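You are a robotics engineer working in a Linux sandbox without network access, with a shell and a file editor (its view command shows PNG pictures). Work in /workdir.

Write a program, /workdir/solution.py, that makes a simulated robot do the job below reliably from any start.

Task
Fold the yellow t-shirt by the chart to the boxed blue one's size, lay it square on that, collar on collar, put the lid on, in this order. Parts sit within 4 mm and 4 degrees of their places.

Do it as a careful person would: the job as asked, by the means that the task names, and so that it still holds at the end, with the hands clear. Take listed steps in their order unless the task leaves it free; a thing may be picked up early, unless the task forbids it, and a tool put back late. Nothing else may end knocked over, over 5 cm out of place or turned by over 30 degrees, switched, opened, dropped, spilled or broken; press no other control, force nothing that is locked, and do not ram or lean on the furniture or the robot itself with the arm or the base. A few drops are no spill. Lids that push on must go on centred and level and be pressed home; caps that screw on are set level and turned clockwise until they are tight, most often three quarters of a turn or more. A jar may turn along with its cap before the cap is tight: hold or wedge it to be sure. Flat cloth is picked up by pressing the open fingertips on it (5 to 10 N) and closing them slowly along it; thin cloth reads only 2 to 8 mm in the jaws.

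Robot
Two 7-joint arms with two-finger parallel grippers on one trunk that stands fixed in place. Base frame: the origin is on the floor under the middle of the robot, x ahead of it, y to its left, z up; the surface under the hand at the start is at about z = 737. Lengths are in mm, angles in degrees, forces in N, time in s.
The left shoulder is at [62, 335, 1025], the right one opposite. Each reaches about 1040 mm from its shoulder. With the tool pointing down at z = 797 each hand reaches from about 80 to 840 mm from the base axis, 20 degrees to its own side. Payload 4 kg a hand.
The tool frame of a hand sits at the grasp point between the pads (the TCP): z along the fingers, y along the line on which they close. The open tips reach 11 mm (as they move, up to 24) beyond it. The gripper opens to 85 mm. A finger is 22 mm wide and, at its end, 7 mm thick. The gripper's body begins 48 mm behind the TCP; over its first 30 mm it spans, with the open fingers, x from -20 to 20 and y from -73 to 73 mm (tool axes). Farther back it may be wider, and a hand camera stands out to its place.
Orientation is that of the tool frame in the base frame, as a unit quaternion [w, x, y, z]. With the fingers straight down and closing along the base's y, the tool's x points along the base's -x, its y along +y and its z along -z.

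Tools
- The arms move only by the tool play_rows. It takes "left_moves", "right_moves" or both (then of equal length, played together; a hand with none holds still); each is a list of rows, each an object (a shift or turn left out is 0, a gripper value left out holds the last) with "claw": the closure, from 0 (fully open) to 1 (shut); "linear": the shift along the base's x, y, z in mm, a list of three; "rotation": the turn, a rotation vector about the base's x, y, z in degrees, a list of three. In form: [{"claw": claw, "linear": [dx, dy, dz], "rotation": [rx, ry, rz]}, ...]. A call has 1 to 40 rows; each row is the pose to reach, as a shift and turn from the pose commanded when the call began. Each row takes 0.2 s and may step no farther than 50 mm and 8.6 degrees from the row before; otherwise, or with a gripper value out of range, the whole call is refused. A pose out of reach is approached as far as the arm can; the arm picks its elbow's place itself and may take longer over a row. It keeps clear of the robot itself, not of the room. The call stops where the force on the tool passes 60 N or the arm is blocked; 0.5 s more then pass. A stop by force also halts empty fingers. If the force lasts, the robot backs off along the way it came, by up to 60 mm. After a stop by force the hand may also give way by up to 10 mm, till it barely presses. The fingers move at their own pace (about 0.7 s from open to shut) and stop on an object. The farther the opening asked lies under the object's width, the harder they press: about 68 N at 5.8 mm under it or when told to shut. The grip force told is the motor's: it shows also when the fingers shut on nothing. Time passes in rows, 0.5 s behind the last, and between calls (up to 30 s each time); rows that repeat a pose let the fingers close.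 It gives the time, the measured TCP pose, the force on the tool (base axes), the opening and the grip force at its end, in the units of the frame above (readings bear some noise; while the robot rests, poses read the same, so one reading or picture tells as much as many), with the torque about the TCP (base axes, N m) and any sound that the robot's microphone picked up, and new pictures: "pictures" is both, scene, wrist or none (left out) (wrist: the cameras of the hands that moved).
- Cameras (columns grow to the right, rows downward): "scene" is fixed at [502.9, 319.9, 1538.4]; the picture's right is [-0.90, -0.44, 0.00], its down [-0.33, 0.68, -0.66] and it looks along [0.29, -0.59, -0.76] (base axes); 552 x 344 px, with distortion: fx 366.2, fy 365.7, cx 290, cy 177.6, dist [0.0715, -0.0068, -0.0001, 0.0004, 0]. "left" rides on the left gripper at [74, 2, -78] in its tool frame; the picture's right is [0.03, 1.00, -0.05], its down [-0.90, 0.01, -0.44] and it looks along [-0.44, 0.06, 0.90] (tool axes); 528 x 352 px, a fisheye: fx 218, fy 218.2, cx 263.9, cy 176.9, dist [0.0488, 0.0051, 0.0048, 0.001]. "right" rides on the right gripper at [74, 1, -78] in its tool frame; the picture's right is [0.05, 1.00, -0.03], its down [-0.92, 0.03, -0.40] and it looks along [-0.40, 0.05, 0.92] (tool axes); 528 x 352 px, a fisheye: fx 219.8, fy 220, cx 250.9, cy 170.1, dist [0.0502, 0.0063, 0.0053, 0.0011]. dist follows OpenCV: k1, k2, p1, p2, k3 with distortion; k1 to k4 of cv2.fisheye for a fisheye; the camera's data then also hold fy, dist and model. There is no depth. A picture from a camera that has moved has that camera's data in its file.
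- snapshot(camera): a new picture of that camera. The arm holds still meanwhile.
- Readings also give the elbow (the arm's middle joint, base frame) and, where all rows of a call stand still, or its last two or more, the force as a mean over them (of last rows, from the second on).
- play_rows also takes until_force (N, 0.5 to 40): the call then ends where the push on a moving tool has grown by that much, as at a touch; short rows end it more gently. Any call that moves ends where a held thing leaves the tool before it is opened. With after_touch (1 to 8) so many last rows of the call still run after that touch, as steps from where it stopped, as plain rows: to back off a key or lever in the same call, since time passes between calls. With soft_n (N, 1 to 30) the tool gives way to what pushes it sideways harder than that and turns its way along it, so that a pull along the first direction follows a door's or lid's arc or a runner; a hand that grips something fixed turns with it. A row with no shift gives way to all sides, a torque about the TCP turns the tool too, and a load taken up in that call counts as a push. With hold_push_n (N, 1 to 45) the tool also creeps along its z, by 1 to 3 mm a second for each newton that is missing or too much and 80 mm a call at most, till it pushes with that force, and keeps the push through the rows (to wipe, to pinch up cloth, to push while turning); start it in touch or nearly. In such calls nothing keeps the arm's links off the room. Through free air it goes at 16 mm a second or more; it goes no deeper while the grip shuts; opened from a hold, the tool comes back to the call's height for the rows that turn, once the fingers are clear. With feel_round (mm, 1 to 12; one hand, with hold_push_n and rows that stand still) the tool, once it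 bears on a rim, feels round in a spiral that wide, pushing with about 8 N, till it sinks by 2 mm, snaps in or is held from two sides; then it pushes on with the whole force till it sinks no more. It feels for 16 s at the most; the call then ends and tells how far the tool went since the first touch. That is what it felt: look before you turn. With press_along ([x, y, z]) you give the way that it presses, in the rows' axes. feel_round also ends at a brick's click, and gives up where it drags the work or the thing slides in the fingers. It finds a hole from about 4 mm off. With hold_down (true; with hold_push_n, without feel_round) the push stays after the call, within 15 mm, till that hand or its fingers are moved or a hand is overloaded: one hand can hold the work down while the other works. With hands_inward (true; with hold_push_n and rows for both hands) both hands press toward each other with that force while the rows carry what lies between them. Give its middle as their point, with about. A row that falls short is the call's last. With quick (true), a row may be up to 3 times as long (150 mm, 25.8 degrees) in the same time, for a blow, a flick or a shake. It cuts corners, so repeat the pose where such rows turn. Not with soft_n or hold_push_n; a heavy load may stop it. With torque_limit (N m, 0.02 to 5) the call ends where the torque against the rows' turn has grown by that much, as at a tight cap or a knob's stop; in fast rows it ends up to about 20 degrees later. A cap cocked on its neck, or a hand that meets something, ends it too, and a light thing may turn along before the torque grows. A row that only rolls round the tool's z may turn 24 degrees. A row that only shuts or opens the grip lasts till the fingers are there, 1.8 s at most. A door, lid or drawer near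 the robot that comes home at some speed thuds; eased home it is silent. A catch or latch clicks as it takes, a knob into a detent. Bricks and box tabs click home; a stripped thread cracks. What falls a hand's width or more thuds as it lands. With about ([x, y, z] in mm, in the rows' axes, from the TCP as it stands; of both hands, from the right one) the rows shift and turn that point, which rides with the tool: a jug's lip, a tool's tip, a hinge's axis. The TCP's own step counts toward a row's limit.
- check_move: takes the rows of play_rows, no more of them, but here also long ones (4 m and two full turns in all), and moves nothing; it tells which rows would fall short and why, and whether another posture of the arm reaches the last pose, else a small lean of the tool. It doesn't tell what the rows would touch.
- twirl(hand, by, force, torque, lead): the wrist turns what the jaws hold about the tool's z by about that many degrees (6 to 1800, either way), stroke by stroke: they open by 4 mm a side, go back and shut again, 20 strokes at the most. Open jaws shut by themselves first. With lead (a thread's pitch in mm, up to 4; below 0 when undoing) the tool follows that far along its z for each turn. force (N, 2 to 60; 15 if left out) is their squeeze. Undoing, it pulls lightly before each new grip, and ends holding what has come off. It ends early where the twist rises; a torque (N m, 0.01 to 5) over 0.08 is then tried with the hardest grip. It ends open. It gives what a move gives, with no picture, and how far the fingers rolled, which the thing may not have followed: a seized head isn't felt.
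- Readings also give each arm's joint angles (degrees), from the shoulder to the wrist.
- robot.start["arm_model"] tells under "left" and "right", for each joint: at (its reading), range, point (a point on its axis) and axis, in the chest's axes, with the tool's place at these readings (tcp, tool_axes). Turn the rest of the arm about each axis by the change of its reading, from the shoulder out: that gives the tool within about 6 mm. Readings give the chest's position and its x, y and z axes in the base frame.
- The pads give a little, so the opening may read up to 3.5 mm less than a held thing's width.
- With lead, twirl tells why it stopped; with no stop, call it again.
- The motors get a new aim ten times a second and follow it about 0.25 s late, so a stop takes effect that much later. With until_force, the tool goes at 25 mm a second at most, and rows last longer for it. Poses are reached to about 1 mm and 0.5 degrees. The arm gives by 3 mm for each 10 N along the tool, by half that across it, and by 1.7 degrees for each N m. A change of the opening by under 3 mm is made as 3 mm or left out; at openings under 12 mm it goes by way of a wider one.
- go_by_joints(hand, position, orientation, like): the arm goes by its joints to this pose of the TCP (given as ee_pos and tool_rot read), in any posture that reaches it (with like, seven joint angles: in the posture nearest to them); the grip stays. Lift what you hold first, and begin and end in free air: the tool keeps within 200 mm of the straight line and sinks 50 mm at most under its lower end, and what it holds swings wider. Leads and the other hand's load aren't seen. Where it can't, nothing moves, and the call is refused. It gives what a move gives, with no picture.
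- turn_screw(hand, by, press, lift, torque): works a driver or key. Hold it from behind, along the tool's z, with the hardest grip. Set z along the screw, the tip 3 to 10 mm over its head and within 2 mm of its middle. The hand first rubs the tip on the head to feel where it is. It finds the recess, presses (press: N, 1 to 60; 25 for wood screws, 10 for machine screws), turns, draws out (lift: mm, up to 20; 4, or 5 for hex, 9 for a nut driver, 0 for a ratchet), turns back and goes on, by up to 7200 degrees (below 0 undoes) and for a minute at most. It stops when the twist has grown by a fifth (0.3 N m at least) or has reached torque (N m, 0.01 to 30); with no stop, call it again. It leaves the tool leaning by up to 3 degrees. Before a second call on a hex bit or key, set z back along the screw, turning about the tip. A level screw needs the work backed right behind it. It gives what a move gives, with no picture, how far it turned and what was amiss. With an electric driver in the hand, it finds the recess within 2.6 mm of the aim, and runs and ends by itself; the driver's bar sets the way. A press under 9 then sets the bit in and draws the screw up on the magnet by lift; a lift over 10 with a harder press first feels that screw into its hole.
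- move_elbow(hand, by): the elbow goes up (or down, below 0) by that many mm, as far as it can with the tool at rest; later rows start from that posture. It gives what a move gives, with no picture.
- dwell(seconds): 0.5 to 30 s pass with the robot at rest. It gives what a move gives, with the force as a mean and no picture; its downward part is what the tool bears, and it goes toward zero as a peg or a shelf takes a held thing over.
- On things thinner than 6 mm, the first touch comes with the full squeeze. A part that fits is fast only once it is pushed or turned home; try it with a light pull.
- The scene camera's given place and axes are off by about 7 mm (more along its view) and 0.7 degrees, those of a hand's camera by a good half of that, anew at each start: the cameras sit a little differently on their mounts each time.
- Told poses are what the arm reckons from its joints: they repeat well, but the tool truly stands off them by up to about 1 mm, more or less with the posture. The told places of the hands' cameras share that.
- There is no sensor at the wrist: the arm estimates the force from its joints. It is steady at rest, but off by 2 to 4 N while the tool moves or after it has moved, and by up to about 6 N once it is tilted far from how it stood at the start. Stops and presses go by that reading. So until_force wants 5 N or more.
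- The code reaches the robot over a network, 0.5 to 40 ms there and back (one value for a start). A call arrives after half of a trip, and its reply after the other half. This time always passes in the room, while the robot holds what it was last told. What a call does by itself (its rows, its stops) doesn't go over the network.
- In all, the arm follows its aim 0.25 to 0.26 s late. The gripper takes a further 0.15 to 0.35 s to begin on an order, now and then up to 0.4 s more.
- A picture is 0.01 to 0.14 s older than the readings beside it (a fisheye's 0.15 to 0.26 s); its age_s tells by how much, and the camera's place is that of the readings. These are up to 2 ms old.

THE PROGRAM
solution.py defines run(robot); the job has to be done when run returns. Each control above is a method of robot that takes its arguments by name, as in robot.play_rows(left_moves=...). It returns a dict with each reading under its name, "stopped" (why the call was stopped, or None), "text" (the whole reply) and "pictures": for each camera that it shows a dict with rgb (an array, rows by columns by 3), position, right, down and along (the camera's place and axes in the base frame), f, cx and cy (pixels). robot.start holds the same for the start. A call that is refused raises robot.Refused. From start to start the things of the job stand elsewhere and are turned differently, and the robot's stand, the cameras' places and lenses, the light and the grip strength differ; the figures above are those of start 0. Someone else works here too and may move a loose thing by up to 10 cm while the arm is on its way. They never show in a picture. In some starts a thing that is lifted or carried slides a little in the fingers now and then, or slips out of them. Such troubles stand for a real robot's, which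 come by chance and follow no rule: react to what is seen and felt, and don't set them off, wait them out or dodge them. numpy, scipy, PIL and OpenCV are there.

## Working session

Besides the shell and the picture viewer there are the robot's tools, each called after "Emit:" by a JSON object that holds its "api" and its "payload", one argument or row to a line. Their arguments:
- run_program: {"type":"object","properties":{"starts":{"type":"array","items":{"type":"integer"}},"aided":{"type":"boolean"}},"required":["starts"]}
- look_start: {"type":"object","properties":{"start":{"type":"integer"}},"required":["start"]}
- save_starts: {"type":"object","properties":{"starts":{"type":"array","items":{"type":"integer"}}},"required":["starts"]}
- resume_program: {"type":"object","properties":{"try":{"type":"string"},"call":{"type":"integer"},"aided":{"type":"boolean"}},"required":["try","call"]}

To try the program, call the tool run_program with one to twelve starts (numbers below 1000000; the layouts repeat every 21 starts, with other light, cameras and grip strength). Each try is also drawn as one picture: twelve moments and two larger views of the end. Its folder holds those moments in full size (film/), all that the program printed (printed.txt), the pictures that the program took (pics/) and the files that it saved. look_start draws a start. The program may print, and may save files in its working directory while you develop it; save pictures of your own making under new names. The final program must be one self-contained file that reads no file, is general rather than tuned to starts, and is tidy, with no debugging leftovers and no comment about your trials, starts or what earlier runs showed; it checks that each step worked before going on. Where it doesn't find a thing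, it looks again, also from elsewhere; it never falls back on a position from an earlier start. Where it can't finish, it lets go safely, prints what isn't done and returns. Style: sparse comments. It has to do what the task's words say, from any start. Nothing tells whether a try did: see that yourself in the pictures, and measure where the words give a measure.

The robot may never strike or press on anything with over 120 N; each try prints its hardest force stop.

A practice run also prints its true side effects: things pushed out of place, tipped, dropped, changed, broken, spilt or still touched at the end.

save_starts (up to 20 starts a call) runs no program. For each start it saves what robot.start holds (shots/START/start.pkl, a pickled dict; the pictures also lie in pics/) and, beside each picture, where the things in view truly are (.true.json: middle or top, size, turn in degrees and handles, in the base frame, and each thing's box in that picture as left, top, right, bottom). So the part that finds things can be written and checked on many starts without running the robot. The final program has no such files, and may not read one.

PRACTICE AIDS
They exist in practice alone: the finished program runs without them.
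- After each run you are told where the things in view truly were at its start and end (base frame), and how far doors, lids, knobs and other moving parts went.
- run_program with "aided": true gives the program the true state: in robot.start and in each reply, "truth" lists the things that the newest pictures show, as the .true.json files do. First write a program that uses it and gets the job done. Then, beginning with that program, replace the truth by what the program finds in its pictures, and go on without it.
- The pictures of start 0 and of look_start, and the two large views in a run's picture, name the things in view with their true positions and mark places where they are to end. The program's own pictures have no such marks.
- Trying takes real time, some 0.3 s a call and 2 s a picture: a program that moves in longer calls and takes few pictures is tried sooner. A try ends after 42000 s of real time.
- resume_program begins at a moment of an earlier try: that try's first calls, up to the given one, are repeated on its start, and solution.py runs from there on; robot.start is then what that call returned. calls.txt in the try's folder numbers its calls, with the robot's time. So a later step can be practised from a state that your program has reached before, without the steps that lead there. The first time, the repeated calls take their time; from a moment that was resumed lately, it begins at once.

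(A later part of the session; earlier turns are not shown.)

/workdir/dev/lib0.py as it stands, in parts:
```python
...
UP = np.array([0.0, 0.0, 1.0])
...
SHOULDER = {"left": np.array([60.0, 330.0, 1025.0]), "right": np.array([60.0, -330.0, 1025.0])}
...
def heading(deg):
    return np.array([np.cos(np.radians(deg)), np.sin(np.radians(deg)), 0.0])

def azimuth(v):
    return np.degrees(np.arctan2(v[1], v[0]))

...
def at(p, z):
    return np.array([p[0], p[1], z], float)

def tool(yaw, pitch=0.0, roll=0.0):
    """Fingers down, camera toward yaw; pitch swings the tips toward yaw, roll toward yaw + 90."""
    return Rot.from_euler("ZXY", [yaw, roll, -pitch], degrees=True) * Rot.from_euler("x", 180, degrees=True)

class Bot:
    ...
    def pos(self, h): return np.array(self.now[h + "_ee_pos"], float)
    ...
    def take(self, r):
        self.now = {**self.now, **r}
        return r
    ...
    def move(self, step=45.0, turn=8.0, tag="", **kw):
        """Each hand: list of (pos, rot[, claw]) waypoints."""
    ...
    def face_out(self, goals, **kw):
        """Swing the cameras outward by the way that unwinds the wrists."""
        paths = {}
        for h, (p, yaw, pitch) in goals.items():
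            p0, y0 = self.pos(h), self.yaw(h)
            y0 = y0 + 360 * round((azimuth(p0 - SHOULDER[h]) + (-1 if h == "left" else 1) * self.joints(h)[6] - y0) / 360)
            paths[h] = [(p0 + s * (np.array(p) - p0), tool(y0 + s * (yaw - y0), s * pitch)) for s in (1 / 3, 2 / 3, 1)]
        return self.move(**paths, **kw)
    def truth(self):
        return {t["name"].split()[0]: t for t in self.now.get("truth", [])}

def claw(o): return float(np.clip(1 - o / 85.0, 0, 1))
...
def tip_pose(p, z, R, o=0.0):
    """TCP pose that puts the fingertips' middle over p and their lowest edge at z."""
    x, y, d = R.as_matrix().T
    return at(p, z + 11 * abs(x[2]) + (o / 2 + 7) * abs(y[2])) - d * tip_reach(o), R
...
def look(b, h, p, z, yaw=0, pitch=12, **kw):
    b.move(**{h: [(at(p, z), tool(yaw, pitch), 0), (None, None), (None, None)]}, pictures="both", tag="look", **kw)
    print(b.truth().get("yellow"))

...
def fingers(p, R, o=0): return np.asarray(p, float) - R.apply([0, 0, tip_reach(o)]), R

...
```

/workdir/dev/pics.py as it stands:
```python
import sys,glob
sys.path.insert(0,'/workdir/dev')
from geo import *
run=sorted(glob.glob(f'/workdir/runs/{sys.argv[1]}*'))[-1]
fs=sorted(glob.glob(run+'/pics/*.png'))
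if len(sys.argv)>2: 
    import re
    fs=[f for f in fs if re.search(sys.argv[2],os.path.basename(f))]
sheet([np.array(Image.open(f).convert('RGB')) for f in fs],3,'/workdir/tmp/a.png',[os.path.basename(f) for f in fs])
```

View /workdir/tmp/a.png

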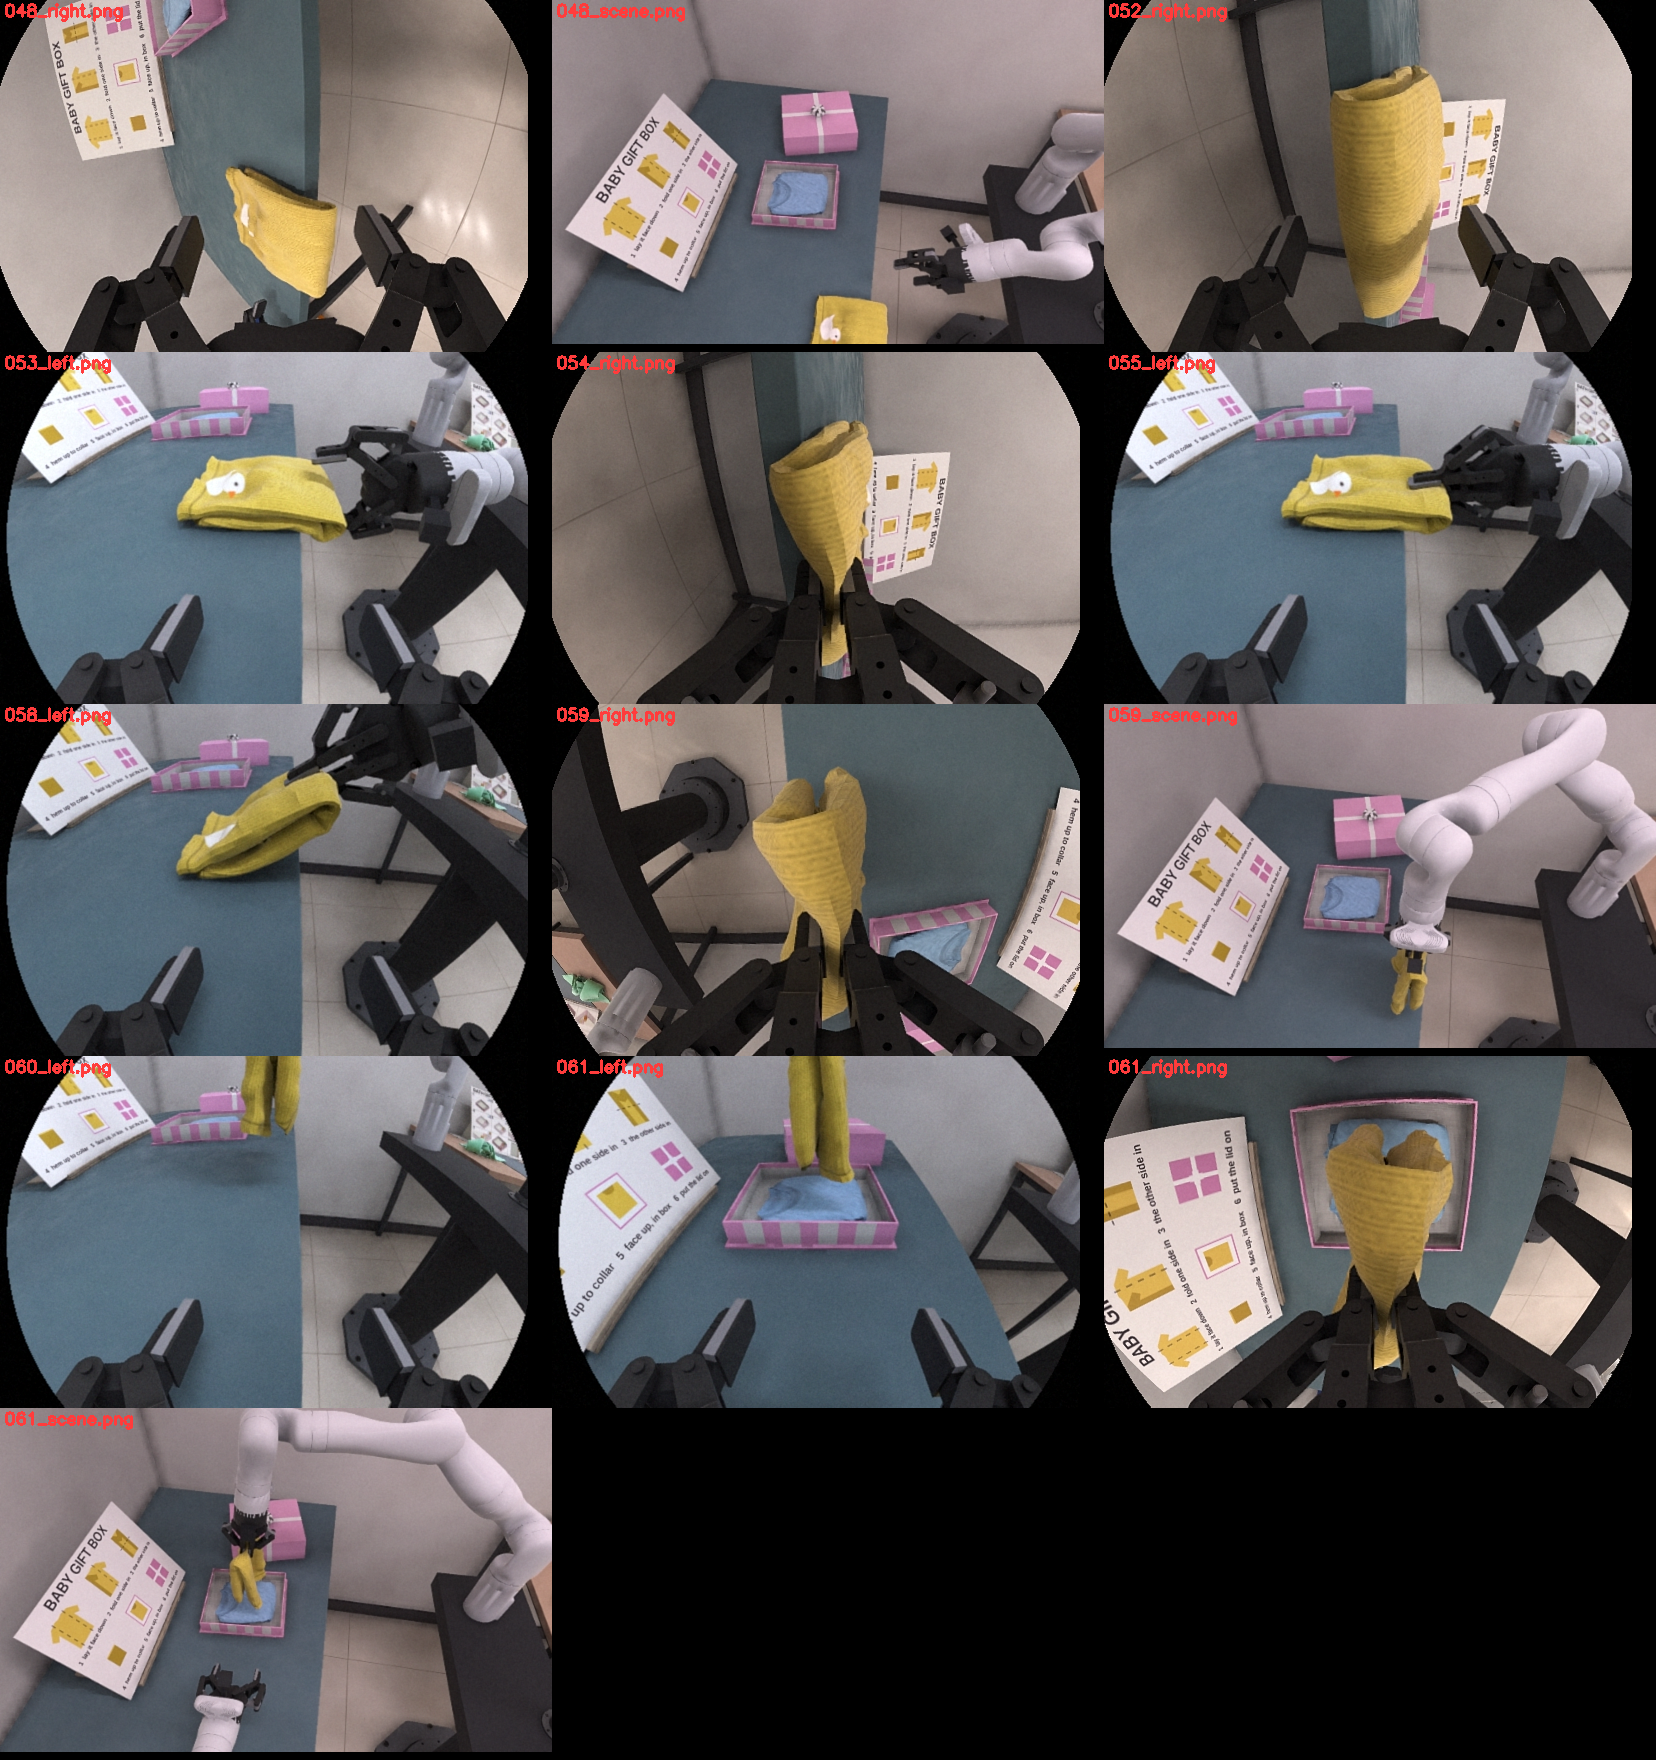

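```bash
cd /workdir; cat > dev/e8.py <<'EOF'

def run(robot):
    b = Bot(robot)
    tz = 749; byaw = 4
    W = heading(byaw); C = np.array([752., -243, tz + 26])
    R = tool(byaw - 90, 0, 25)
    P = lambda s, h: fingers(C + s * W + h * UP, R)
    b.move(right=[P(80, 160)], left=[([750, -40, tz + 50], tool(-90, 75))], pictures="wrist")
    b.move(right=[P(72, 135), P(42, 110)], left=[(None, None)], step=20, pictures="wrist")
    print(b.truth().get("yellow"))
    b.move(right=[P(0, 75), P(-30, 45), P(-45, 24)], left=[(None, None)], step=20, pictures="wrist")
    print(b.truth().get("yellow"))
    b.move(right=[(*P(-50, 24), claw(25)), (*P(-58, 26), claw(45)), P(-68, 32), P(-80, 45), P(-100, 80)], left=[(None, None)], step=20, pictures="wrist")
    print(b.truth().get("yellow"))
    b.move(left=[([600, 250, tz + 200], tool(-90, 20))], right=[(b.aim["right"][0] + 80 * UP, None)])
    look(b, "right", [710, -243], tz + 190)
EOF
cat dev/lib0.py dev/e8.py > solution.py
```

```text
(no output)
```

Emit:
{"api": "resume_program", "payload": {
  "try": "010_start12",
  "call": 42,
  "aided": true
}}

```text
start 12: the program ran to its end; ended at 120 s after 6 calls; force stops 0; side effects: none; picture: runs/011_start12/film.png
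truly, at the start (base frame, mm): yellow baby t-shirt middle [737.0, 105.0, 752.0], its own corners (two of the hem, then the upper outer ends) [[552.0, -26.0, 752.0], [559.0, 243.0, 754.0], [830.0, 312.0, 753.0], [820.0, -107.0, 753.0]], the middle of its top edge [898.0, 101.0, 751.0], 100% lying open; white bow lid middle [736.0, -530.0, 803.0], turned -76.0 degrees
truly, at the end (base frame, mm): yellow baby t-shirt middle [735.0, -241.0, 793.0], its own corners (two of the hem, then the upper outer ends) [[826.0, -208.0, 798.0], [819.0, -261.0, 803.0], [739.0, -187.0, 793.0], [749.0, -291.0, 793.0]], the middle of its top edge [826.0, -245.0, 813.0], 24% lying open; white bow lid middle [736.0, -530.0, 803.0], turned -76.0 degrees; folded blue baby t-shirt middle [751.0, -244.0, 766.0]; baby gift box middle [753.0, -243.0, 770.0], turned -86.0 degrees
] F [ 0.7 -1.1 -4.4] open 85.2 0.1 q [ -6 100 -74  30   0  64 101]
     right [ 783.2 -240.9  907. ] F [ 0.8 -1.4  2.4] open 6.4 54.3 q [  6  47  -3  66   6  42 -97]
{'name': 'yellow baby t-shirt', 'centre': [806.0, -237.0, 849.0], 'corners': [[773.0, -176.0, 883.0], [762.0, -298.0, 901.0], [882.0, -293.0, 788.0], [862.0, -176.0, 793.0]], 'top_z': 919.0, 'own_corners': [[840.0, -212.0, 775.0], [846.0, -260.0, 775.0], [809.0, -184.0, 848.0], [805.0, -288.0, 836.0]], 'lies_open': 0.15, 'neck': [871.0, -245.0, 790.0]}
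[97s t=112.1]  miss {'left': 1.6, 'right': 0.6} stop=None
     left [749.7 -38.6 798.2] F [ 0.4 -1.1 -4.2] open 85.2 0.1 q [ -6 100 -74  30   0  63 101]
     right [ 697.1 -247.   821.3] F [ 1.5 -1.4  2.4] open 6.4 54.2 q [  8  44   0  92   6  19 -99]
{'name': 'yellow baby t-shirt', 'centre': [742.0, -242.0, 798.0], 'corners': [[816.0, -181.0, 812.0], [694.0, -181.0, 814.0], [687.0, -309.0, 825.0], [841.0, -284.0, 802.0]], 'top_z': 840.0, 'own_corners': [[828.0, -210.0, 796.0], [816.0, -262.0, 811.0], [744.0, -189.0, 790.0], [752.0, -291.0, 791.0]], 'lies_open': 0.21, 'neck': [825.0, -246.0, 823.0]}
[121s t=114.2]  miss {'left': 1.7, 'right': 0.6} stop=None
     left [749.7 -38.6 798.1] F [ 0.4 -1.  -4.4] open 85.2 0.0 q [ -6 100 -74  30   0  63 101]
     right [ 641.8 -250.4  877.1] F [ 0.8 -3.3  1.2] open 45.2 0.0 q [   8   33   -1  101    8   21 -102]
{'name': 'yellow baby t-shirt', 'centre': [735.0, -241.0, 793.0], 'corners': [[814.0, -179.0, 811.0], [665.0, -183.0, 807.0], [665.0, -312.0, 790.0], [839.0, -283.0, 792.0]], 'top_z': 816.0, 'own_corners': [[826.0, -208.0, 798.0], [819.0, -261.0, 803.0], [739.0, -187.0, 793.0], [749.0, -291.0, 793.0]], 'lies_open': 0.24, 'neck': [826.0, -245.0, 813.0]}
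[122s t=116.5]  miss {'left': 2.6, 'right': 1.0} stop=None
     left [598.9 252.3 948.5] F [ 0.7  0.2 -1.3] open 85.2 0.0 q [-29  47 -52  76  17  68  73]
     right [ 641.7 -250.3  957.5] F [ 0.9 -1.9  1.9] open 45.2 0.0 q [  7  27  -2  95   6  34 -99]
[125s t=119.6] look miss {'right': 0.5} stop=None
     right [ 709.7 -243.   938.6] F [-0.3  0.7  1.8] open 85.2 0.1 q [ -3  46 -24  62  22  64 -21]
{'name': 'yellow baby t-shirt', 'centre': [735.0, -241.0, 793.0], 'corners': [[814.0, -179.0, 811.0], [665.0, -183.0, 807.0], [665.0, -312.0, 790.0], [839.0, -283.0, 792.0]], 'top_z': 816.0, 'own_corners': [[826.0, -208.0, 798.0], [819.0, -261.0, 803.0], [739.0, -187.0, 793.0], [749.0, -291.0, 793.0]], 'lies_open': 0.24, 'neck': [826.0, -245.0, 813.0]}
```

```bash
cd /workdir; tail -n +42 runs/011_start12/calls.txt | tr '\n' ';'; python3 dev/pics.py 011 '^(?!06[0-4]).*(left)|07.*right'
```

```text
42 106.7 s play_rows;43 108.6 s play_rows;44 110.0 s play_rows;45 112.1 s play_rows;46 114.2 s play_rows;47 116.5 s play_rows;48 119.6 s play_rows;
```

View /workdir/tmp/a.png

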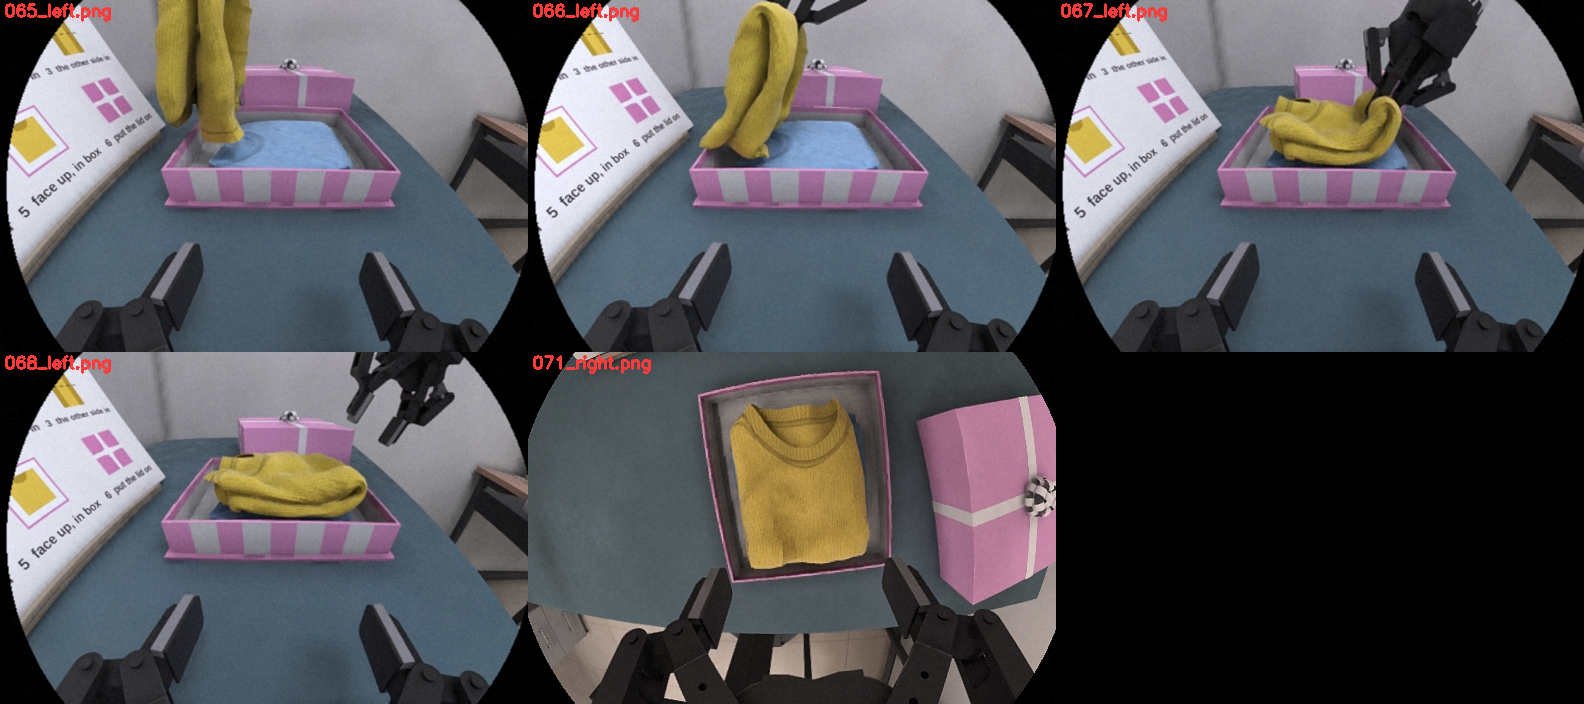

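```bash
cd /workdir; cat > dev/e8.py <<'EOF'

def run(robot):
    b = Bot(robot)
    tz = 749; byaw = 4
    W = heading(byaw); C = np.array([752., -243, tz + 26])
    R = tool(byaw - 90, 0, 25)
    P = lambda s, h: fingers(C + s * W + h * UP, R)
    b.move(right=[P(125, 175), P(122, 140), P(80, 130)], left=[([750, -40, tz + 50], tool(-90, 75))], step=30, pictures="wrist")
    b.move(right=[P(30, 105), P(5, 80)], left=[(None, None)], step=25, pictures="wrist")
    print(b.truth().get("yellow"))
    b.move(right=[P(-25, 48), P(-45, 26)], left=[(None, None)], step=25, pictures="wrist")
    print(b.truth().get("yellow"))
    b.move(right=[(*P(-50, 26), claw(25)), (*P(-58, 28), claw(45)), P(-68, 32), P(-80, 45), P(-100, 80)], left=[(None, None)], step=20, pictures="wrist")
    print(b.truth().get("yellow"))
    b.move(left=[([600, 250, tz + 200], tool(-90, 20))], right=[(b.aim["right"][0] + 80 * UP, None)])
    look(b, "right", [710, -243], tz + 190)
EOF
cat dev/lib0.py dev/e8.py > solution.py
```

```text
(no output)
```

Emit:
{"api": "resume_program", "payload": {
  "try": "010_start12",
  "call": 42,
  "aided": true
}}

```text
start 12: the program ran to its end; ended at 122 s after 6 calls; force stops 0; side effects: none; picture: runs/012_start12/film.png
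truly, at the start (base frame, mm): yellow baby t-shirt middle [737.0, 105.0, 752.0], its own corners (two of the hem, then the upper outer ends) [[552.0, -26.0, 752.0], [559.0, 243.0, 754.0], [830.0, 312.0, 753.0], [820.0, -107.0, 753.0]], the middle of its top edge [898.0, 101.0, 751.0], 100% lying open; white bow lid middle [736.0, -530.0, 803.0], turned -76.0 degrees
truly, at the end (base frame, mm): yellow baby t-shirt middle [734.0, -245.0, 789.0], its own corners (two of the hem, then the upper outer ends) [[829.0, -205.0, 787.0], [826.0, -275.0, 788.0], [737.0, -187.0, 794.0], [742.0, -296.0, 786.0]], the middle of its top edge [822.0, -252.0, 786.0], 26% lying open; white bow lid middle [736.0, -530.0, 803.0], turned -76.0 degrees; folded blue baby t-shirt middle [751.0, -244.0, 766.0]; baby gift box middle [753.0, -243.0, 770.0], turned -86.0 degrees
.7] F [ 0.  -2.6 -3.6] open 85.2 0.1 q [ -6 100 -74  31   0  63 101]
     right [ 746.9 -243.7  876.3] F [ 1.1 -0.7  0.6] open 6.4 54.3 q [  7  45  -2  77   6  33 -98]
{'name': 'yellow baby t-shirt', 'centre': [781.0, -241.0, 825.0], 'corners': [[848.0, -171.0, 779.0], [743.0, -178.0, 853.0], [731.0, -304.0, 873.0], [872.0, -290.0, 793.0]], 'top_z': 889.0, 'own_corners': [[853.0, -201.0, 784.0], [854.0, -268.0, 787.0], [779.0, -186.0, 821.0], [779.0, -293.0, 812.0]], 'lies_open': 0.19, 'neck': [855.0, -245.0, 785.0]}
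[114s t=113.4]  miss {'left': 1.4, 'right': 0.3} stop=None
     left [749.6 -38.8 798.5] F [-0.1 -2.3 -3.3] open 85.2 0.1 q [ -6 100 -74  31   0  63 101]
     right [ 697.  -247.   822.5] F [1.9 1.4 3.2] open 6.4 53.9 q [   8   44    0   92    6   20 -100]
{'name': 'yellow baby t-shirt', 'centre': [743.0, -245.0, 795.0], 'corners': [[826.0, -168.0, 779.0], [695.0, -182.0, 814.0], [682.0, -308.0, 820.0], [842.0, -298.0, 798.0]], 'top_z': 841.0, 'own_corners': [[833.0, -205.0, 787.0], [830.0, -274.0, 789.0], [743.0, -189.0, 791.0], [747.0, -296.0, 785.0]], 'lies_open': 0.23, 'neck': [828.0, -252.0, 787.0]}
[135s t=115.4]  miss {'left': 1.3, 'right': 0.5} stop=None
     left [749.6 -38.8 798.6] F [-0.1 -2.2 -3.1] open 85.2 0.1 q [ -6 100 -74  31   0  63 101]
     right [ 641.7 -250.5  876.6] F [ 1.1 -2.1  1.4] open 45.2 0.0 q [  8  33   0 101   5  21 -99]
{'name': 'yellow baby t-shirt', 'centre': [734.0, -245.0, 789.0], 'corners': [[822.0, -168.0, 778.0], [663.0, -181.0, 804.0], [658.0, -311.0, 792.0], [816.0, -319.0, 781.0]], 'top_z': 815.0, 'own_corners': [[829.0, -205.0, 787.0], [826.0, -275.0, 788.0], [737.0, -187.0, 794.0], [742.0, -296.0, 786.0]], 'lies_open': 0.26, 'neck': [822.0, -252.0, 786.0]}
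[136s t=118.4]  miss {'left': 0.5, 'right': 0.5} stop=None
     left [600.1 249.6 948.7] F [-0.7  0.  -1. ] open 85.2 0.1 q [-29  47 -53  75  17  68  72]
     right [ 641.7 -250.7  956.6] F [-0.9 -2.2  0.8] open 45.2 0.0 q [  7  27  -2  95   5  34 -98]
[139s t=121.5] look miss {'right': 0.9} stop=None
     right [ 709.8 -243.2  938.1] F [-0.8 -1.5  2.3] open 85.2 0.1 q [ -3  46 -24  62  22  64 -20]
{'name': 'yellow baby t-shirt', 'centre': [734.0, -245.0, 789.0], 'corners': [[822.0, -168.0, 778.0], [663.0, -181.0, 804.0], [658.0, -311.0, 792.0], [816.0, -319.0, 781.0]], 'top_z': 815.0, 'own_corners': [[829.0, -205.0, 787.0], [826.0, -275.0, 788.0], [737.0, -187.0, 794.0], [742.0, -296.0, 786.0]], 'lies_open': 0.26, 'neck': [822.0, -252.0, 786.0]}
```

```bash
cd /workdir; tail -n +42 runs/012_start12/calls.txt | tr '\n' ';'; python3 dev/pics.py 012 '^(?!06[0-4]).*(left)|07.*right'
```

```text
42 106.7 s play_rows;43 109.8 s play_rows;44 112.1 s play_rows;45 113.4 s play_rows;46 115.4 s play_rows;47 118.4 s play_rows;48 121.5 s play_rows;
```

View /workdir/tmp/a.png

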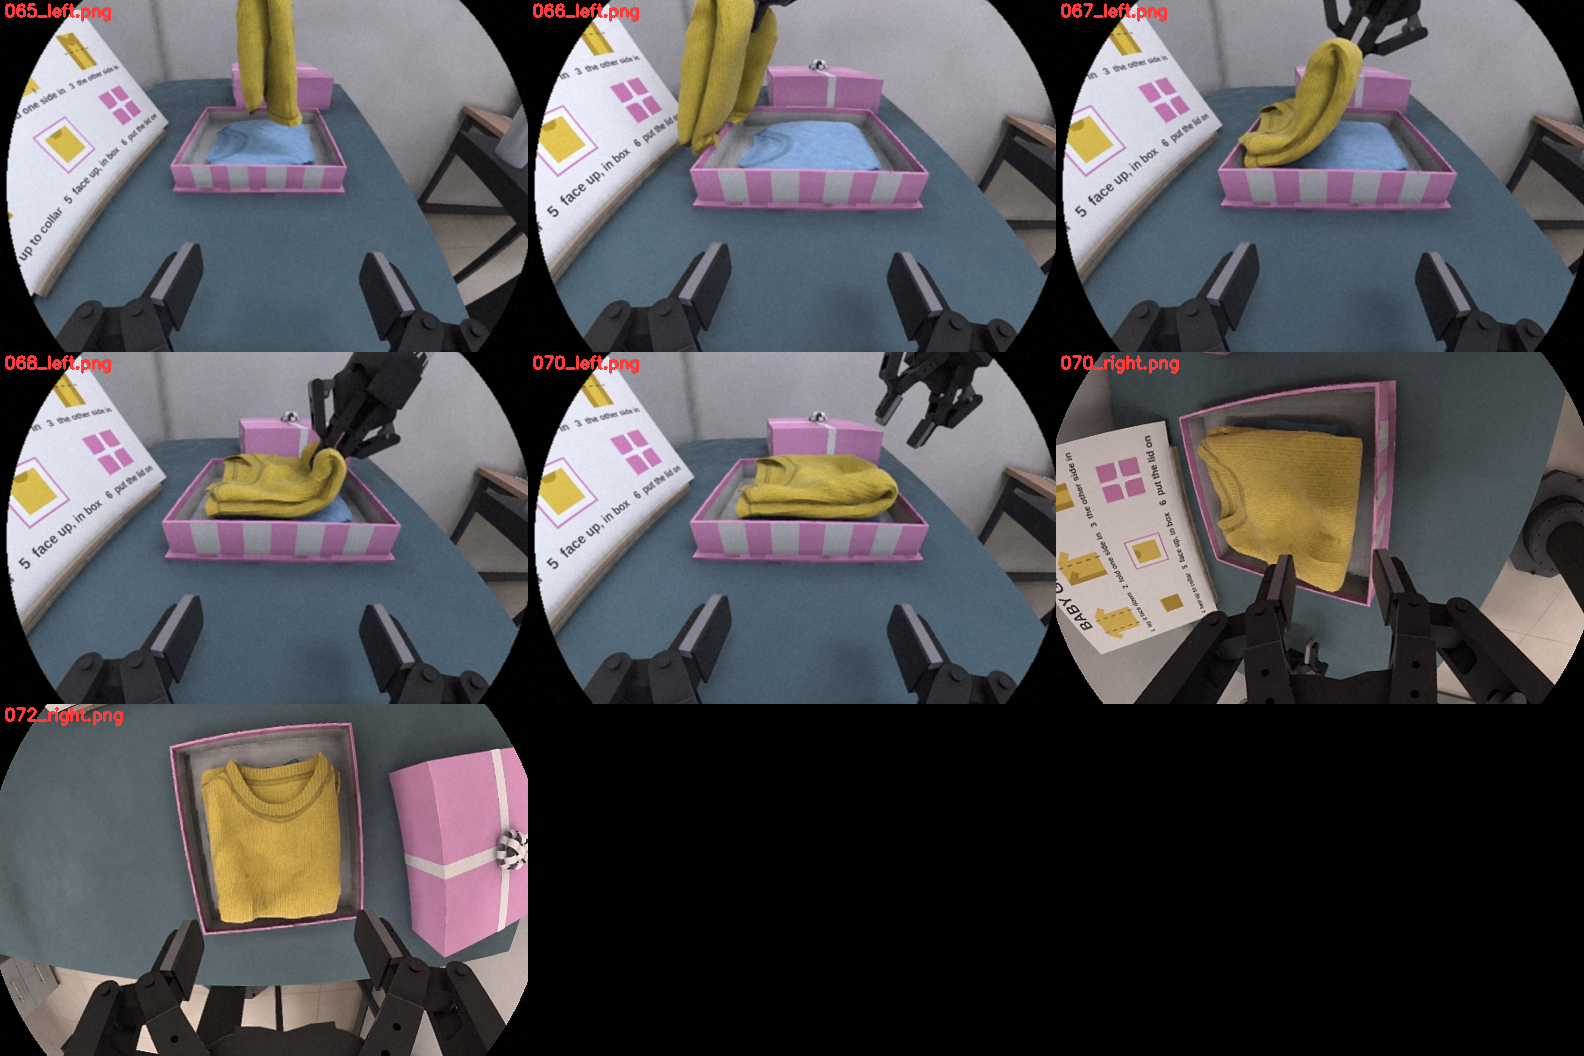

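```bash
cd /workdir; cat > dev/e9.py <<'EOF'

def over(p, z, yaw, pitch=12):
    R = tool(yaw, pitch)
    return at(p, z) - R.apply([74, 0, -78]), R

def shot(b, h):
    b.take(b.robot.dwell(seconds=0.5)); b.take(b.robot.snapshot(camera=h)); return b.truth()

def run(robot):
    import json
    b = Bot(robot)
    T = b.truth(); y = T["yellow"]; L = T["white"]
    tz = L["foot_top_z"][0]
    yaw = azimuth(np.array(y["neck"]) - y["centre"])
    c = np.array(y["centre"]) - 330 * heading(yaw + 90)
    b.face_out({"left": (over(y["centre"] - 120 * heading(azimuth(y["centre"] - SHOULDER["left"])), tz + 330, yaw, 30)[0], yaw, 30), "right": (over(c, tz + 330, yaw)[0], yaw, 12)}, tag="view")
    T.update(shot(b, "left")); T.update(shot(b, "right"))
    b.move(left=[([500, 300, tz + 250], tool(0))])
    B = T["baby"]; byaw = B["yaw"] + 90; lyaw = L["yaw"] + 90
    b.move(right=[over(B["centre"], tz + 340, byaw)]); T.update(shot(b, "right"))
    b.move(right=[over(B["centre"], tz + 260, byaw)]); T.update(shot(b, "right"))
    b.move(right=[over(L["centre"], tz + 300, lyaw)]); T.update(shot(b, "right"))
    json.dump(T, open("truth0.json", "w"))
    L = T["white"]; lyaw = L["yaw"] + 90; top = L["foot_top_z"][1]
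    R = tool(lyaw, 10)
    b.move(right=[tip_pose(L["centre"], top + 30, R, 45)]); T.update(shot(b, "right"))
    L = T["white"]; lyaw = L["yaw"] + 90; R = tool(lyaw, 10)
    b.move(right=[(*tip_pose(L["centre"], top + 30, R, 45), claw(70)), tip_pose(L["centre"], top - 15, R, 45)])
    b.move(right=[tip_pose(L["centre"], top - 45, R, 45)], until_force=5, tag=f"touch top {top} tz {tz}")
    g = b.pos("right") + 8 * UP
    b.move(right=[(g, R)]); shot(b, "right")
    b.move(right=[(g, R, 1)], tag="grip"); print(shot(b, "right").get("white"))
    b.move(right=[(g + 80 * UP, R)]); T.update(shot(b, "right")); print(T["white"])
    B = T["baby"]; byaw = B["yaw"] + 90
    S = Rot.from_euler("z", byaw - lyaw, degrees=True)
    p = at(B["centre"], 0) + S.apply(g - at(L["centre"], 0))
    b.move(right=[(p + 80 * UP, S * R)]); print(shot(b, "right").get("white"))
    b.move(right=[(p + 45 * UP, None)])
    b.move(right=[(p - 5 * UP, None)], until_force=8, tag=f"down {p}"); print(shot(b, "right").get("white"))
    b.move(right=[(None, None, claw(70)), (b.pos("right") + 50 * UP, None), over(B["centre"], tz + 300, byaw)]); print(shot(b, "right"))
EOF
cat dev/lib0.py dev/e9.py > solution.py
```

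```text
(no output)
```

Emit:
{"api": "run_program", "payload": {
  "starts": [1,7,10],
  "aided": true
}}

```text
start 1: the program ran to its end; ended at 41 s after 39 calls; force stops 0; side effects: none; picture: runs/013_start1/film.png
truly, at the start (base frame, mm): yellow baby t-shirt middle [722.0, -58.0, 745.0], its own corners (two of the hem, then the upper outer ends) [[508.0, -138.0, 744.0], [691.0, -34.0, 767.0], [851.0, 131.0, 745.0], [752.0, -275.0, 744.0]], the middle of its top edge [873.0, -89.0, 743.0], 94% lying open; white bow lid middle [684.0, -649.0, 792.0], turned -117.0 degrees; folded blue baby t-shirt middle [593.0, -373.0, 758.0]; baby gift box middle [595.0, -372.0, 761.0], turned -101.0 degrees
truly, at the end (base frame, mm): yellow baby t-shirt middle [722.0, -58.0, 745.0], its own corners (two of the hem, then the upper outer ends) [[508.0, -138.0, 744.0], [691.0, -34.0, 767.0], [851.0, 131.0, 745.0], [752.0, -275.0, 744.0]], the middle of its top edge [873.0, -89.0, 743.0], 94% lying open; white bow lid middle [595.0, -372.0, 796.0], turned -100.0 degrees; folded blue baby t-shirt middle [593.0, -373.0, 758.0]; baby gift box middle [596.0, -372.0, 761.0], turned -101.0 degrees
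[-0.9  0.7  0. ] open 40.0 23.9 q [-28  52  -2  47   2  71  -1]
{'name': 'white bow lid', 'centre': [685.0, -649.0, 872.0], 'size': [198.0, 222.0, 101.0], 'yaw': -117.0, 'tilt': 0, 'foot_top_z': [822.0, 922.0]}
[25s t=32.4]  miss {'right': 1.6} stop=None
     right [ 591.  -372.   924.4] F [-0.4  0.2  0.4] open 40.0 23.1 q [ -8  30  -6  90   6  50 -11]
{'name': 'white bow lid', 'centre': [596.0, -372.0, 872.0], 'size': [198.0, 222.0, 101.0], 'yaw': -100.0, 'tilt': 0, 'foot_top_z': [822.0, 923.0]}
[28s t=34.3]  miss {'right': 1.4} stop=None
     right [ 590.9 -371.9  889.6] F [-0.4  0.9 -0.2] open 40.0 24.2 q [ -8  33  -6  93   6  45 -12]
NOTE  0]]
stopped in row 2 (right hand): the force on the tool changed by as much as was asked; the commanded pose now lies on the row's line, as far along as the tool got ["stopped in row 2 (right hand): the force on the tool changed by as much as was asked; the commanded pose now lies on the row's line, as far along as the tool got"]
[32s t=37.0] down [ 591.19456429 -371.42671203  845.9       ] miss {'right': 7.3} stop=stopped in row 2 (right hand): the force on the tool changed by as much as was asked; the commanded pose now lies on the row's line, as far along as the tool got
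     right [ 591.9 -371.4  848.2] F [-0.1  1.   1.4] open 40.0 23.6 q [ -7  36  -5  96   7  38 -12]
{'name': 'white bow lid', 'centre': [596.0, -372.0, 796.0], 'size': [198.0, 222.0, 101.0], 'yaw': -100.0, 'tilt': 0, 'foot_top_z': [745.0, 846.0]}
[37s t=40.2]  miss {'right': 1.1} stop=None
     right [ 538.8 -361.   950.1] F [0.9 1.1 2. ] open 69.9 0.0 q [ -7  21  -6 101   6  46 -13]
{'yellow': {'name': 'yellow baby t-shirt', 'centre': [722.0, -58.0, 745.0], 'corners': [[844.0, 140.0, 745.0], [508.0, -138.0, 744.0], [742.0, -280.0, 745.0], [897.0, -48.0, 743.0]], 'top_z': 768.0, 'own_corners': [[508.0, -138.0, 744.0], [691.0, -34.0, 767.0], [851.0, 131.0, 745.0], [752.0, -275.0, 744.0]], 'lies_open': 0.94, 'neck': [873.0, -89.0, 743.0]}, 'white': {'name': 'white bow lid', 'centre': [595.0, -372.0, 796.0], 'size': [198.0, 222.0, 101.0], 'yaw': -100.0, 'tilt': 0, 'foot_top_z': [745.0, 846.0]}, 'folded': {'name': 'folded blue baby t-shirt', 'centre': [593.0, -373.0, 758.0], 'corners': [[692.0, -332.0, 764.0], [517.0, -301.0, 762.0], [496.0, -408.0, 762.0], [670.0, -442.0, 763.0]], 'top_z': 768.0}, 'baby': {'name': 'baby gift box', 'centre': [596.0, -372.0, 761.0], 'size': [200.0, 224.0, 40.0], 'yaw': -101.0, 'tilt': 0, 'foot_top_z': [742.0, 781.0]}}

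start 7: the program ran to its end; ended at 41 s after 39 calls; force stops 0; side effects: none; picture: runs/013_start7/film.png
truly, at the start (base frame, mm): yellow baby t-shirt middle [641.0, -327.0, 747.0], its own corners (two of the hem, then the upper outer ends) [[558.0, -255.0, 753.0], [571.0, -113.0, 748.0], [832.0, -215.0, 746.0], [577.0, -544.0, 746.0]], the middle of its top edge [765.0, -426.0, 745.0], 96% lying open; white bow lid middle [264.0, -776.0, 797.0], turned -130.0 degrees; folded blue baby t-shirt middle [395.0, -582.0, 760.0]; baby gift box middle [397.0, -583.0, 764.0], turned -127.0 degrees
truly, at the end (base frame, mm): yellow baby t-shirt middle [641.0, -327.0, 747.0], its own corners (two of the hem, then the upper outer ends) [[558.0, -255.0, 753.0], [571.0, -113.0, 748.0], [832.0, -215.0, 746.0], [577.0, -544.0, 746.0]], the middle of its top edge [765.0, -426.0, 745.0], 96% lying open; white bow lid middle [397.0, -584.0, 801.0], turned -127.0 degrees; folded blue baby t-shirt middle [395.0, -582.0, 760.0]; baby gift box middle [397.0, -583.0, 764.0], turned -127.0 degrees
7 -1.6] open 42.0 71.3 q [-76  25  -9  98  -1  48  28]
{'name': 'white bow lid', 'centre': [264.0, -777.0, 876.0], 'size': [209.0, 235.0, 106.0], 'yaw': -130.0, 'tilt': 0, 'foot_top_z': [823.0, 929.0]}
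[24s t=31.4]  miss {'right': 1.8} stop=None
     right [ 394.3 -579.8  930.7] F [-0.3  0.7 -2.4] open 42.0 71.2 q [-45  16 -10 112   5  42  -5]
{'name': 'white bow lid', 'centre': [397.0, -583.0, 875.0], 'size': [209.0, 235.0, 106.0], 'yaw': -127.0, 'tilt': 0, 'foot_top_z': [822.0, 929.0]}
[27s t=33.9]  miss {'right': 0.4} stop=None
     right [ 393.8 -581.4  896.3] F [-0.5  1.8 -0.8] open 42.0 70.9 q [-45  20 -10 115   6  36  -6]
NOTE  0]]
stopped in row 2 (right hand): the force on the tool changed by as much as was asked; the commanded pose now lies on the row's line, as far along as the tool got ["stopped in row 2 (right hand): the force on the tool changed by as much as was asked; the commanded pose now lies on the row's line, as far along as the tool got"]
[30s t=36.5] down [ 393.59985062 -581.17544959  851.6       ] miss {'right': 9.3} stop=stopped in row 2 (right hand): the force on the tool changed by as much as was asked; the commanded pose now lies on the row's line, as far along as the tool got
     right [ 394.3 -580.3  855.8] F [ 0.4  1.6 -1.2] open 42.0 71.3 q [-45  25 -10 118   9  28  -8]
{'name': 'white bow lid', 'centre': [397.0, -584.0, 801.0], 'size': [209.0, 235.0, 106.0], 'yaw': -127.0, 'tilt': 0, 'foot_top_z': [747.0, 854.0]}
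[34s t=39.6]  miss {'right': 0.9} stop=None
     right [ 351.5 -549.8  951.3] F [-0.8 -0.4 -0.1] open 70.0 0.1 q [-48   7 -13 120   3  41  -4]
{'yellow': {'name': 'yellow baby t-shirt', 'centre': [641.0, -327.0, 747.0], 'corners': [[830.0, -204.0, 747.0], [475.0, -247.0, 750.0], [566.0, -544.0, 746.0], [804.0, -398.0, 745.0]], 'top_z': 770.0, 'own_corners': [[558.0, -255.0, 753.0], [571.0, -113.0, 748.0], [832.0, -215.0, 746.0], [577.0, -544.0, 746.0]], 'lies_open': 0.96, 'neck': [765.0, -426.0, 745.0]}, 'white': {'name': 'white bow lid', 'centre': [397.0, -584.0, 801.0], 'size': [209.0, 235.0, 106.0], 'yaw': -127.0, 'tilt': 0, 'foot_top_z': [747.0, 854.0]}, 'folded': {'name': 'folded blue baby t-shirt', 'centre': [395.0, -582.0, 760.0], 'corners': [[501.0, -588.0, 767.0], [357.0, -484.0, 764.0], [291.0, -572.0, 764.0], [398.0, -683.0, 770.0]], 'top_z': 770.0}, 'baby': {'name': 'baby gift box', 'centre': [397.0, -583.0, 764.0], 'size': [211.0, 237.0, 42.0], 'yaw': -127.0, 'tilt': 0, 'foot_top_z': [744.0, 785.0]}}

start 10: the program ran to its end; ended at 39 s after 39 calls; force stops 0; side effects: none; picture: runs/013_start10/film.png
truly, at the start (base frame, mm): yellow baby t-shirt middle [702.0, 106.0, 737.0], its own corners (two of the hem, then the upper outer ends) [[520.0, -21.0, 735.0], [525.0, 248.0, 739.0], [760.0, 186.0, 766.0], [790.0, -96.0, 736.0]], the middle of its top edge [863.0, 110.0, 735.0], 97% lying open; white bow lid middle [758.0, -484.0, 786.0], turned -102.0 degrees; folded blue baby t-shirt middle [646.0, -237.0, 750.0]; baby gift box middle [648.0, -236.0, 754.0], turned -89.0 degrees
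truly, at the end (base frame, mm): yellow baby t-shirt middle [702.0, 106.0, 737.0], its own corners (two of the hem, then the upper outer ends) [[520.0, -21.0, 735.0], [525.0, 248.0, 739.0], [760.0, 186.0, 766.0], [790.0, -96.0, 736.0]], the middle of its top edge [863.0, 110.0, 735.0], 97% lying open; white bow lid middle [648.0, -237.0, 790.0], turned -89.0 degrees; folded blue baby t-shirt middle [646.0, -237.0, 750.0]; baby gift box middle [649.0, -236.0, 754.0], turned -89.0 degrees
1] F [ 1.7 -0.5 -1.9] open 41.6 19.9 q [-24  60 -40  41  36  77 -14]
{'name': 'white bow lid', 'centre': [758.0, -485.0, 867.0], 'size': [207.0, 232.0, 105.0], 'yaw': -102.0, 'tilt': 0, 'foot_top_z': [814.0, 919.0]}
[24s t=30.3]  miss {'right': 1.7} stop=None
     right [ 643.7 -236.1  920.3] F [ 1.  -1.  -0.8] open 41.6 19.5 q [-13  45 -44  77  37  62 -35]
{'name': 'white bow lid', 'centre': [648.0, -237.0, 867.0], 'size': [207.0, 232.0, 105.0], 'yaw': -89.0, 'tilt': 0, 'foot_top_z': [813.0, 920.0]}
[25s t=32.0]  miss {'right': 1.3} stop=None
     right [ 644.1 -235.3  886.7] F [-0.4 -1.3 -1.8] open 41.6 19.6 q [-13  47 -42  80  39  58 -36]
NOTE  0]]
stopped in row 2 (right hand): the force on the tool changed by as much as was asked; the commanded pose now lies on the row's line, as far along as the tool got ["stopped in row 2 (right hand): the force on the tool changed by as much as was asked; the commanded pose now lies on the row's line, as far along as the tool got"]
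[29s t=34.7] down [ 645.03935618 -236.06773602  841.3       ] miss {'right': 7.6} stop=stopped in row 2 (right hand): the force on the tool changed by as much as was asked; the commanded pose now lies on the row's line, as far along as the tool got
     right [ 644.5 -235.8  843.9] F [ 0.  -0.1  2.1] open 41.6 19.8 q [-12  50 -40  82  42  52 -39]
{'name': 'white bow lid', 'centre': [648.0, -237.0, 790.0], 'size': [207.0, 232.0, 105.0], 'yaw': -89.0, 'tilt': 0, 'foot_top_z': [738.0, 843.0]}
[33s t=37.8]  miss {'right': 1.3} stop=None
     right [ 590.9 -237.8  942.2] F [ 2.2 -0.7  0.2] open 70.0 0.1 q [-17  36 -46  89  36  57 -37]
{'yellow': {'name': 'yellow baby t-shirt', 'centre': [702.0, 106.0, 737.0], 'corners': [[525.0, 248.0, 739.0], [520.0, -21.0, 735.0], [790.0, -96.0, 736.0], [841.0, 214.0, 744.0]], 'top_z': 767.0, 'own_corners': [[520.0, -21.0, 735.0], [525.0, 248.0, 739.0], [760.0, 186.0, 766.0], [790.0, -96.0, 736.0]], 'lies_open': 0.97, 'neck': [863.0, 110.0, 735.0]}, 'white': {'name': 'white bow lid', 'centre': [648.0, -237.0, 790.0], 'size': [207.0, 232.0, 105.0], 'yaw': -89.0, 'tilt': 0, 'foot_top_z': [738.0, 843.0]}, 'folded': {'name': 'folded blue baby t-shirt', 'centre': [646.0, -237.0, 750.0], 'corners': [[733.0, -176.0, 757.0], [556.0, -183.0, 754.0], [558.0, -293.0, 754.0], [711.0, -315.0, 760.0]], 'top_z': 760.0}, 'baby': {'name': 'baby gift box', 'centre': [649.0, -236.0, 754.0], 'size': [209.0, 234.0, 41.0], 'yaw': -89.0, 'tilt': 0, 'foot_top_z': [734.0, 775.0]}}
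```

```bash
cd /workdir; ls runs; for r in runs/01[345]*; do grep -A1 'touch top\|grip\|down' $r/printed.txt | cut -c1-130; grep '^{.name' $r/printed.txt | cut -c25-140; done
```

```text
002_start1
004_start12
005_start12
006_start12
007_start12
008_start12
009_start12
010_start12
011_start12
012_start12
013_start1
013_start10
013_start7
[16s t=22.9] touch top 842.0 tz 742.0 miss {'right': 17.5} stop=stopped in row 1 (right hand): the force on the tool changed by as
     right [ 680.5 -647.4  837.9] F [-1.6  1.2  1.3] open 70.5 0.4 q [-28  56  -3  55   3  58  -1]
--
[20s t=27.3] grip miss {'right': 1.5} stop=None
     right [ 680.  -647.5  844.5] F [-0.7  1.7  0.4] open 40.0 23.3 q [-28  56  -3  54   2  59  -1]
--
[32s t=37.0] down [ 591.19456429 -371.42671203  845.9       ] miss {'right': 7.3} stop=stopped in row 2 (right hand): the force on
     right [ 591.9 -371.4  848.2] F [-0.1  1.   1.4] open 40.0 23.6 q [ -7  36  -5  96   7  38 -12]
, 'centre': [684.0, -649.0, 792.0], 'size': [198.0, 222.0, 101.0], 'yaw': -117.0, 'tilt': 0, 'foot_top_z': [742.0, 8
, 'centre': [685.0, -649.0, 872.0], 'size': [198.0, 222.0, 101.0], 'yaw': -117.0, 'tilt': 0, 'foot_top_z': [822.0, 9
, 'centre': [596.0, -372.0, 872.0], 'size': [198.0, 222.0, 101.0], 'yaw': -100.0, 'tilt': 0, 'foot_top_z': [822.0, 9
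, 'centre': [596.0, -372.0, 796.0], 'size': [198.0, 222.0, 101.0], 'yaw': -100.0, 'tilt': 0, 'foot_top_z': [745.0, 8
[15s t=21.1] touch top 839.0 tz 734.0 miss {'right': 15.9} stop=stopped in row 1 (right hand): the force on the tool changed by as
     right [ 755.1 -483.4  833.3] F [0.3 1.4 2.1] open 70.4 0.3 q [-26  64 -39  49  39  66 -17]
--
[18s t=25.5] grip miss {'right': 1.3} stop=None
     right [ 754.5 -483.2  840.2] F [0.9 0.2 2.6] open 41.6 20.2 q [-26  64 -39  49  39  67 -17]
--
[29s t=34.7] down [ 645.03935618 -236.06773602  841.3       ] miss {'right': 7.6} stop=stopped in row 2 (right hand): the force on
     right [ 644.5 -235.8  843.9] F [ 0.  -0.1  2.1] open 41.6 19.8 q [-12  50 -40  82  42  52 -39]
, 'centre': [758.0, -485.0, 786.0], 'size': [207.0, 232.0, 105.0], 'yaw': -102.0, 'tilt': 0, 'foot_top_z': [734.0, 8
, 'centre': [758.0, -485.0, 867.0], 'size': [207.0, 232.0, 105.0], 'yaw': -102.0, 'tilt': 0, 'foot_top_z': [814.0, 9
, 'centre': [648.0, -237.0, 867.0], 'size': [207.0, 232.0, 105.0], 'yaw': -89.0, 'tilt': 0, 'foot_top_z': [813.0, 92
, 'centre': [648.0, -237.0, 790.0], 'size': [207.0, 232.0, 105.0], 'yaw': -89.0, 'tilt': 0, 'foot_top_z': [738.0, 84
[16s t=22.5] touch top 850.0 tz 743.0 miss {'right': 15.2} stop=stopped in row 1 (right hand): the force on the tool changed by as
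     right [ 260.7 -774.   843.6] F [-1.1  1.2  1.8] open 70.4 0.5 q [-75  33  -8 104   0  34  28]
--
[19s t=26.0] grip miss {'right': 1.2} stop=None
     right [ 260.6 -772.8  851.7] F [0.6 0.8 0.2] open 42.0 71.2 q [-75  32  -9 104   0  35  28]
--
[30s t=36.5] down [ 393.59985062 -581.17544959  851.6       ] miss {'right': 9.3} stop=stopped in row 2 (right hand): the force on
     right [ 394.3 -580.3  855.8] F [ 0.4  1.6 -1.2] open 42.0 71.3 q [-45  25 -10 118   9  28  -8]
, 'centre': [264.0, -776.0, 797.0], 'size': [209.0, 235.0, 106.0], 'yaw': -130.0, 'tilt': 0, 'foot_top_z': [744.0, 8
, 'centre': [264.0, -777.0, 876.0], 'size': [209.0, 235.0, 106.0], 'yaw': -130.0, 'tilt': 0, 'foot_top_z': [823.0, 9
, 'centre': [397.0, -583.0, 875.0], 'size': [209.0, 235.0, 106.0], 'yaw': -127.0, 'tilt': 0, 'foot_top_z': [822.0, 9
, 'centre': [397.0, -584.0, 801.0], 'size': [209.0, 235.0, 106.0], 'yaw': -127.0, 'tilt': 0, 'foot_top_z': [747.0, 8
```

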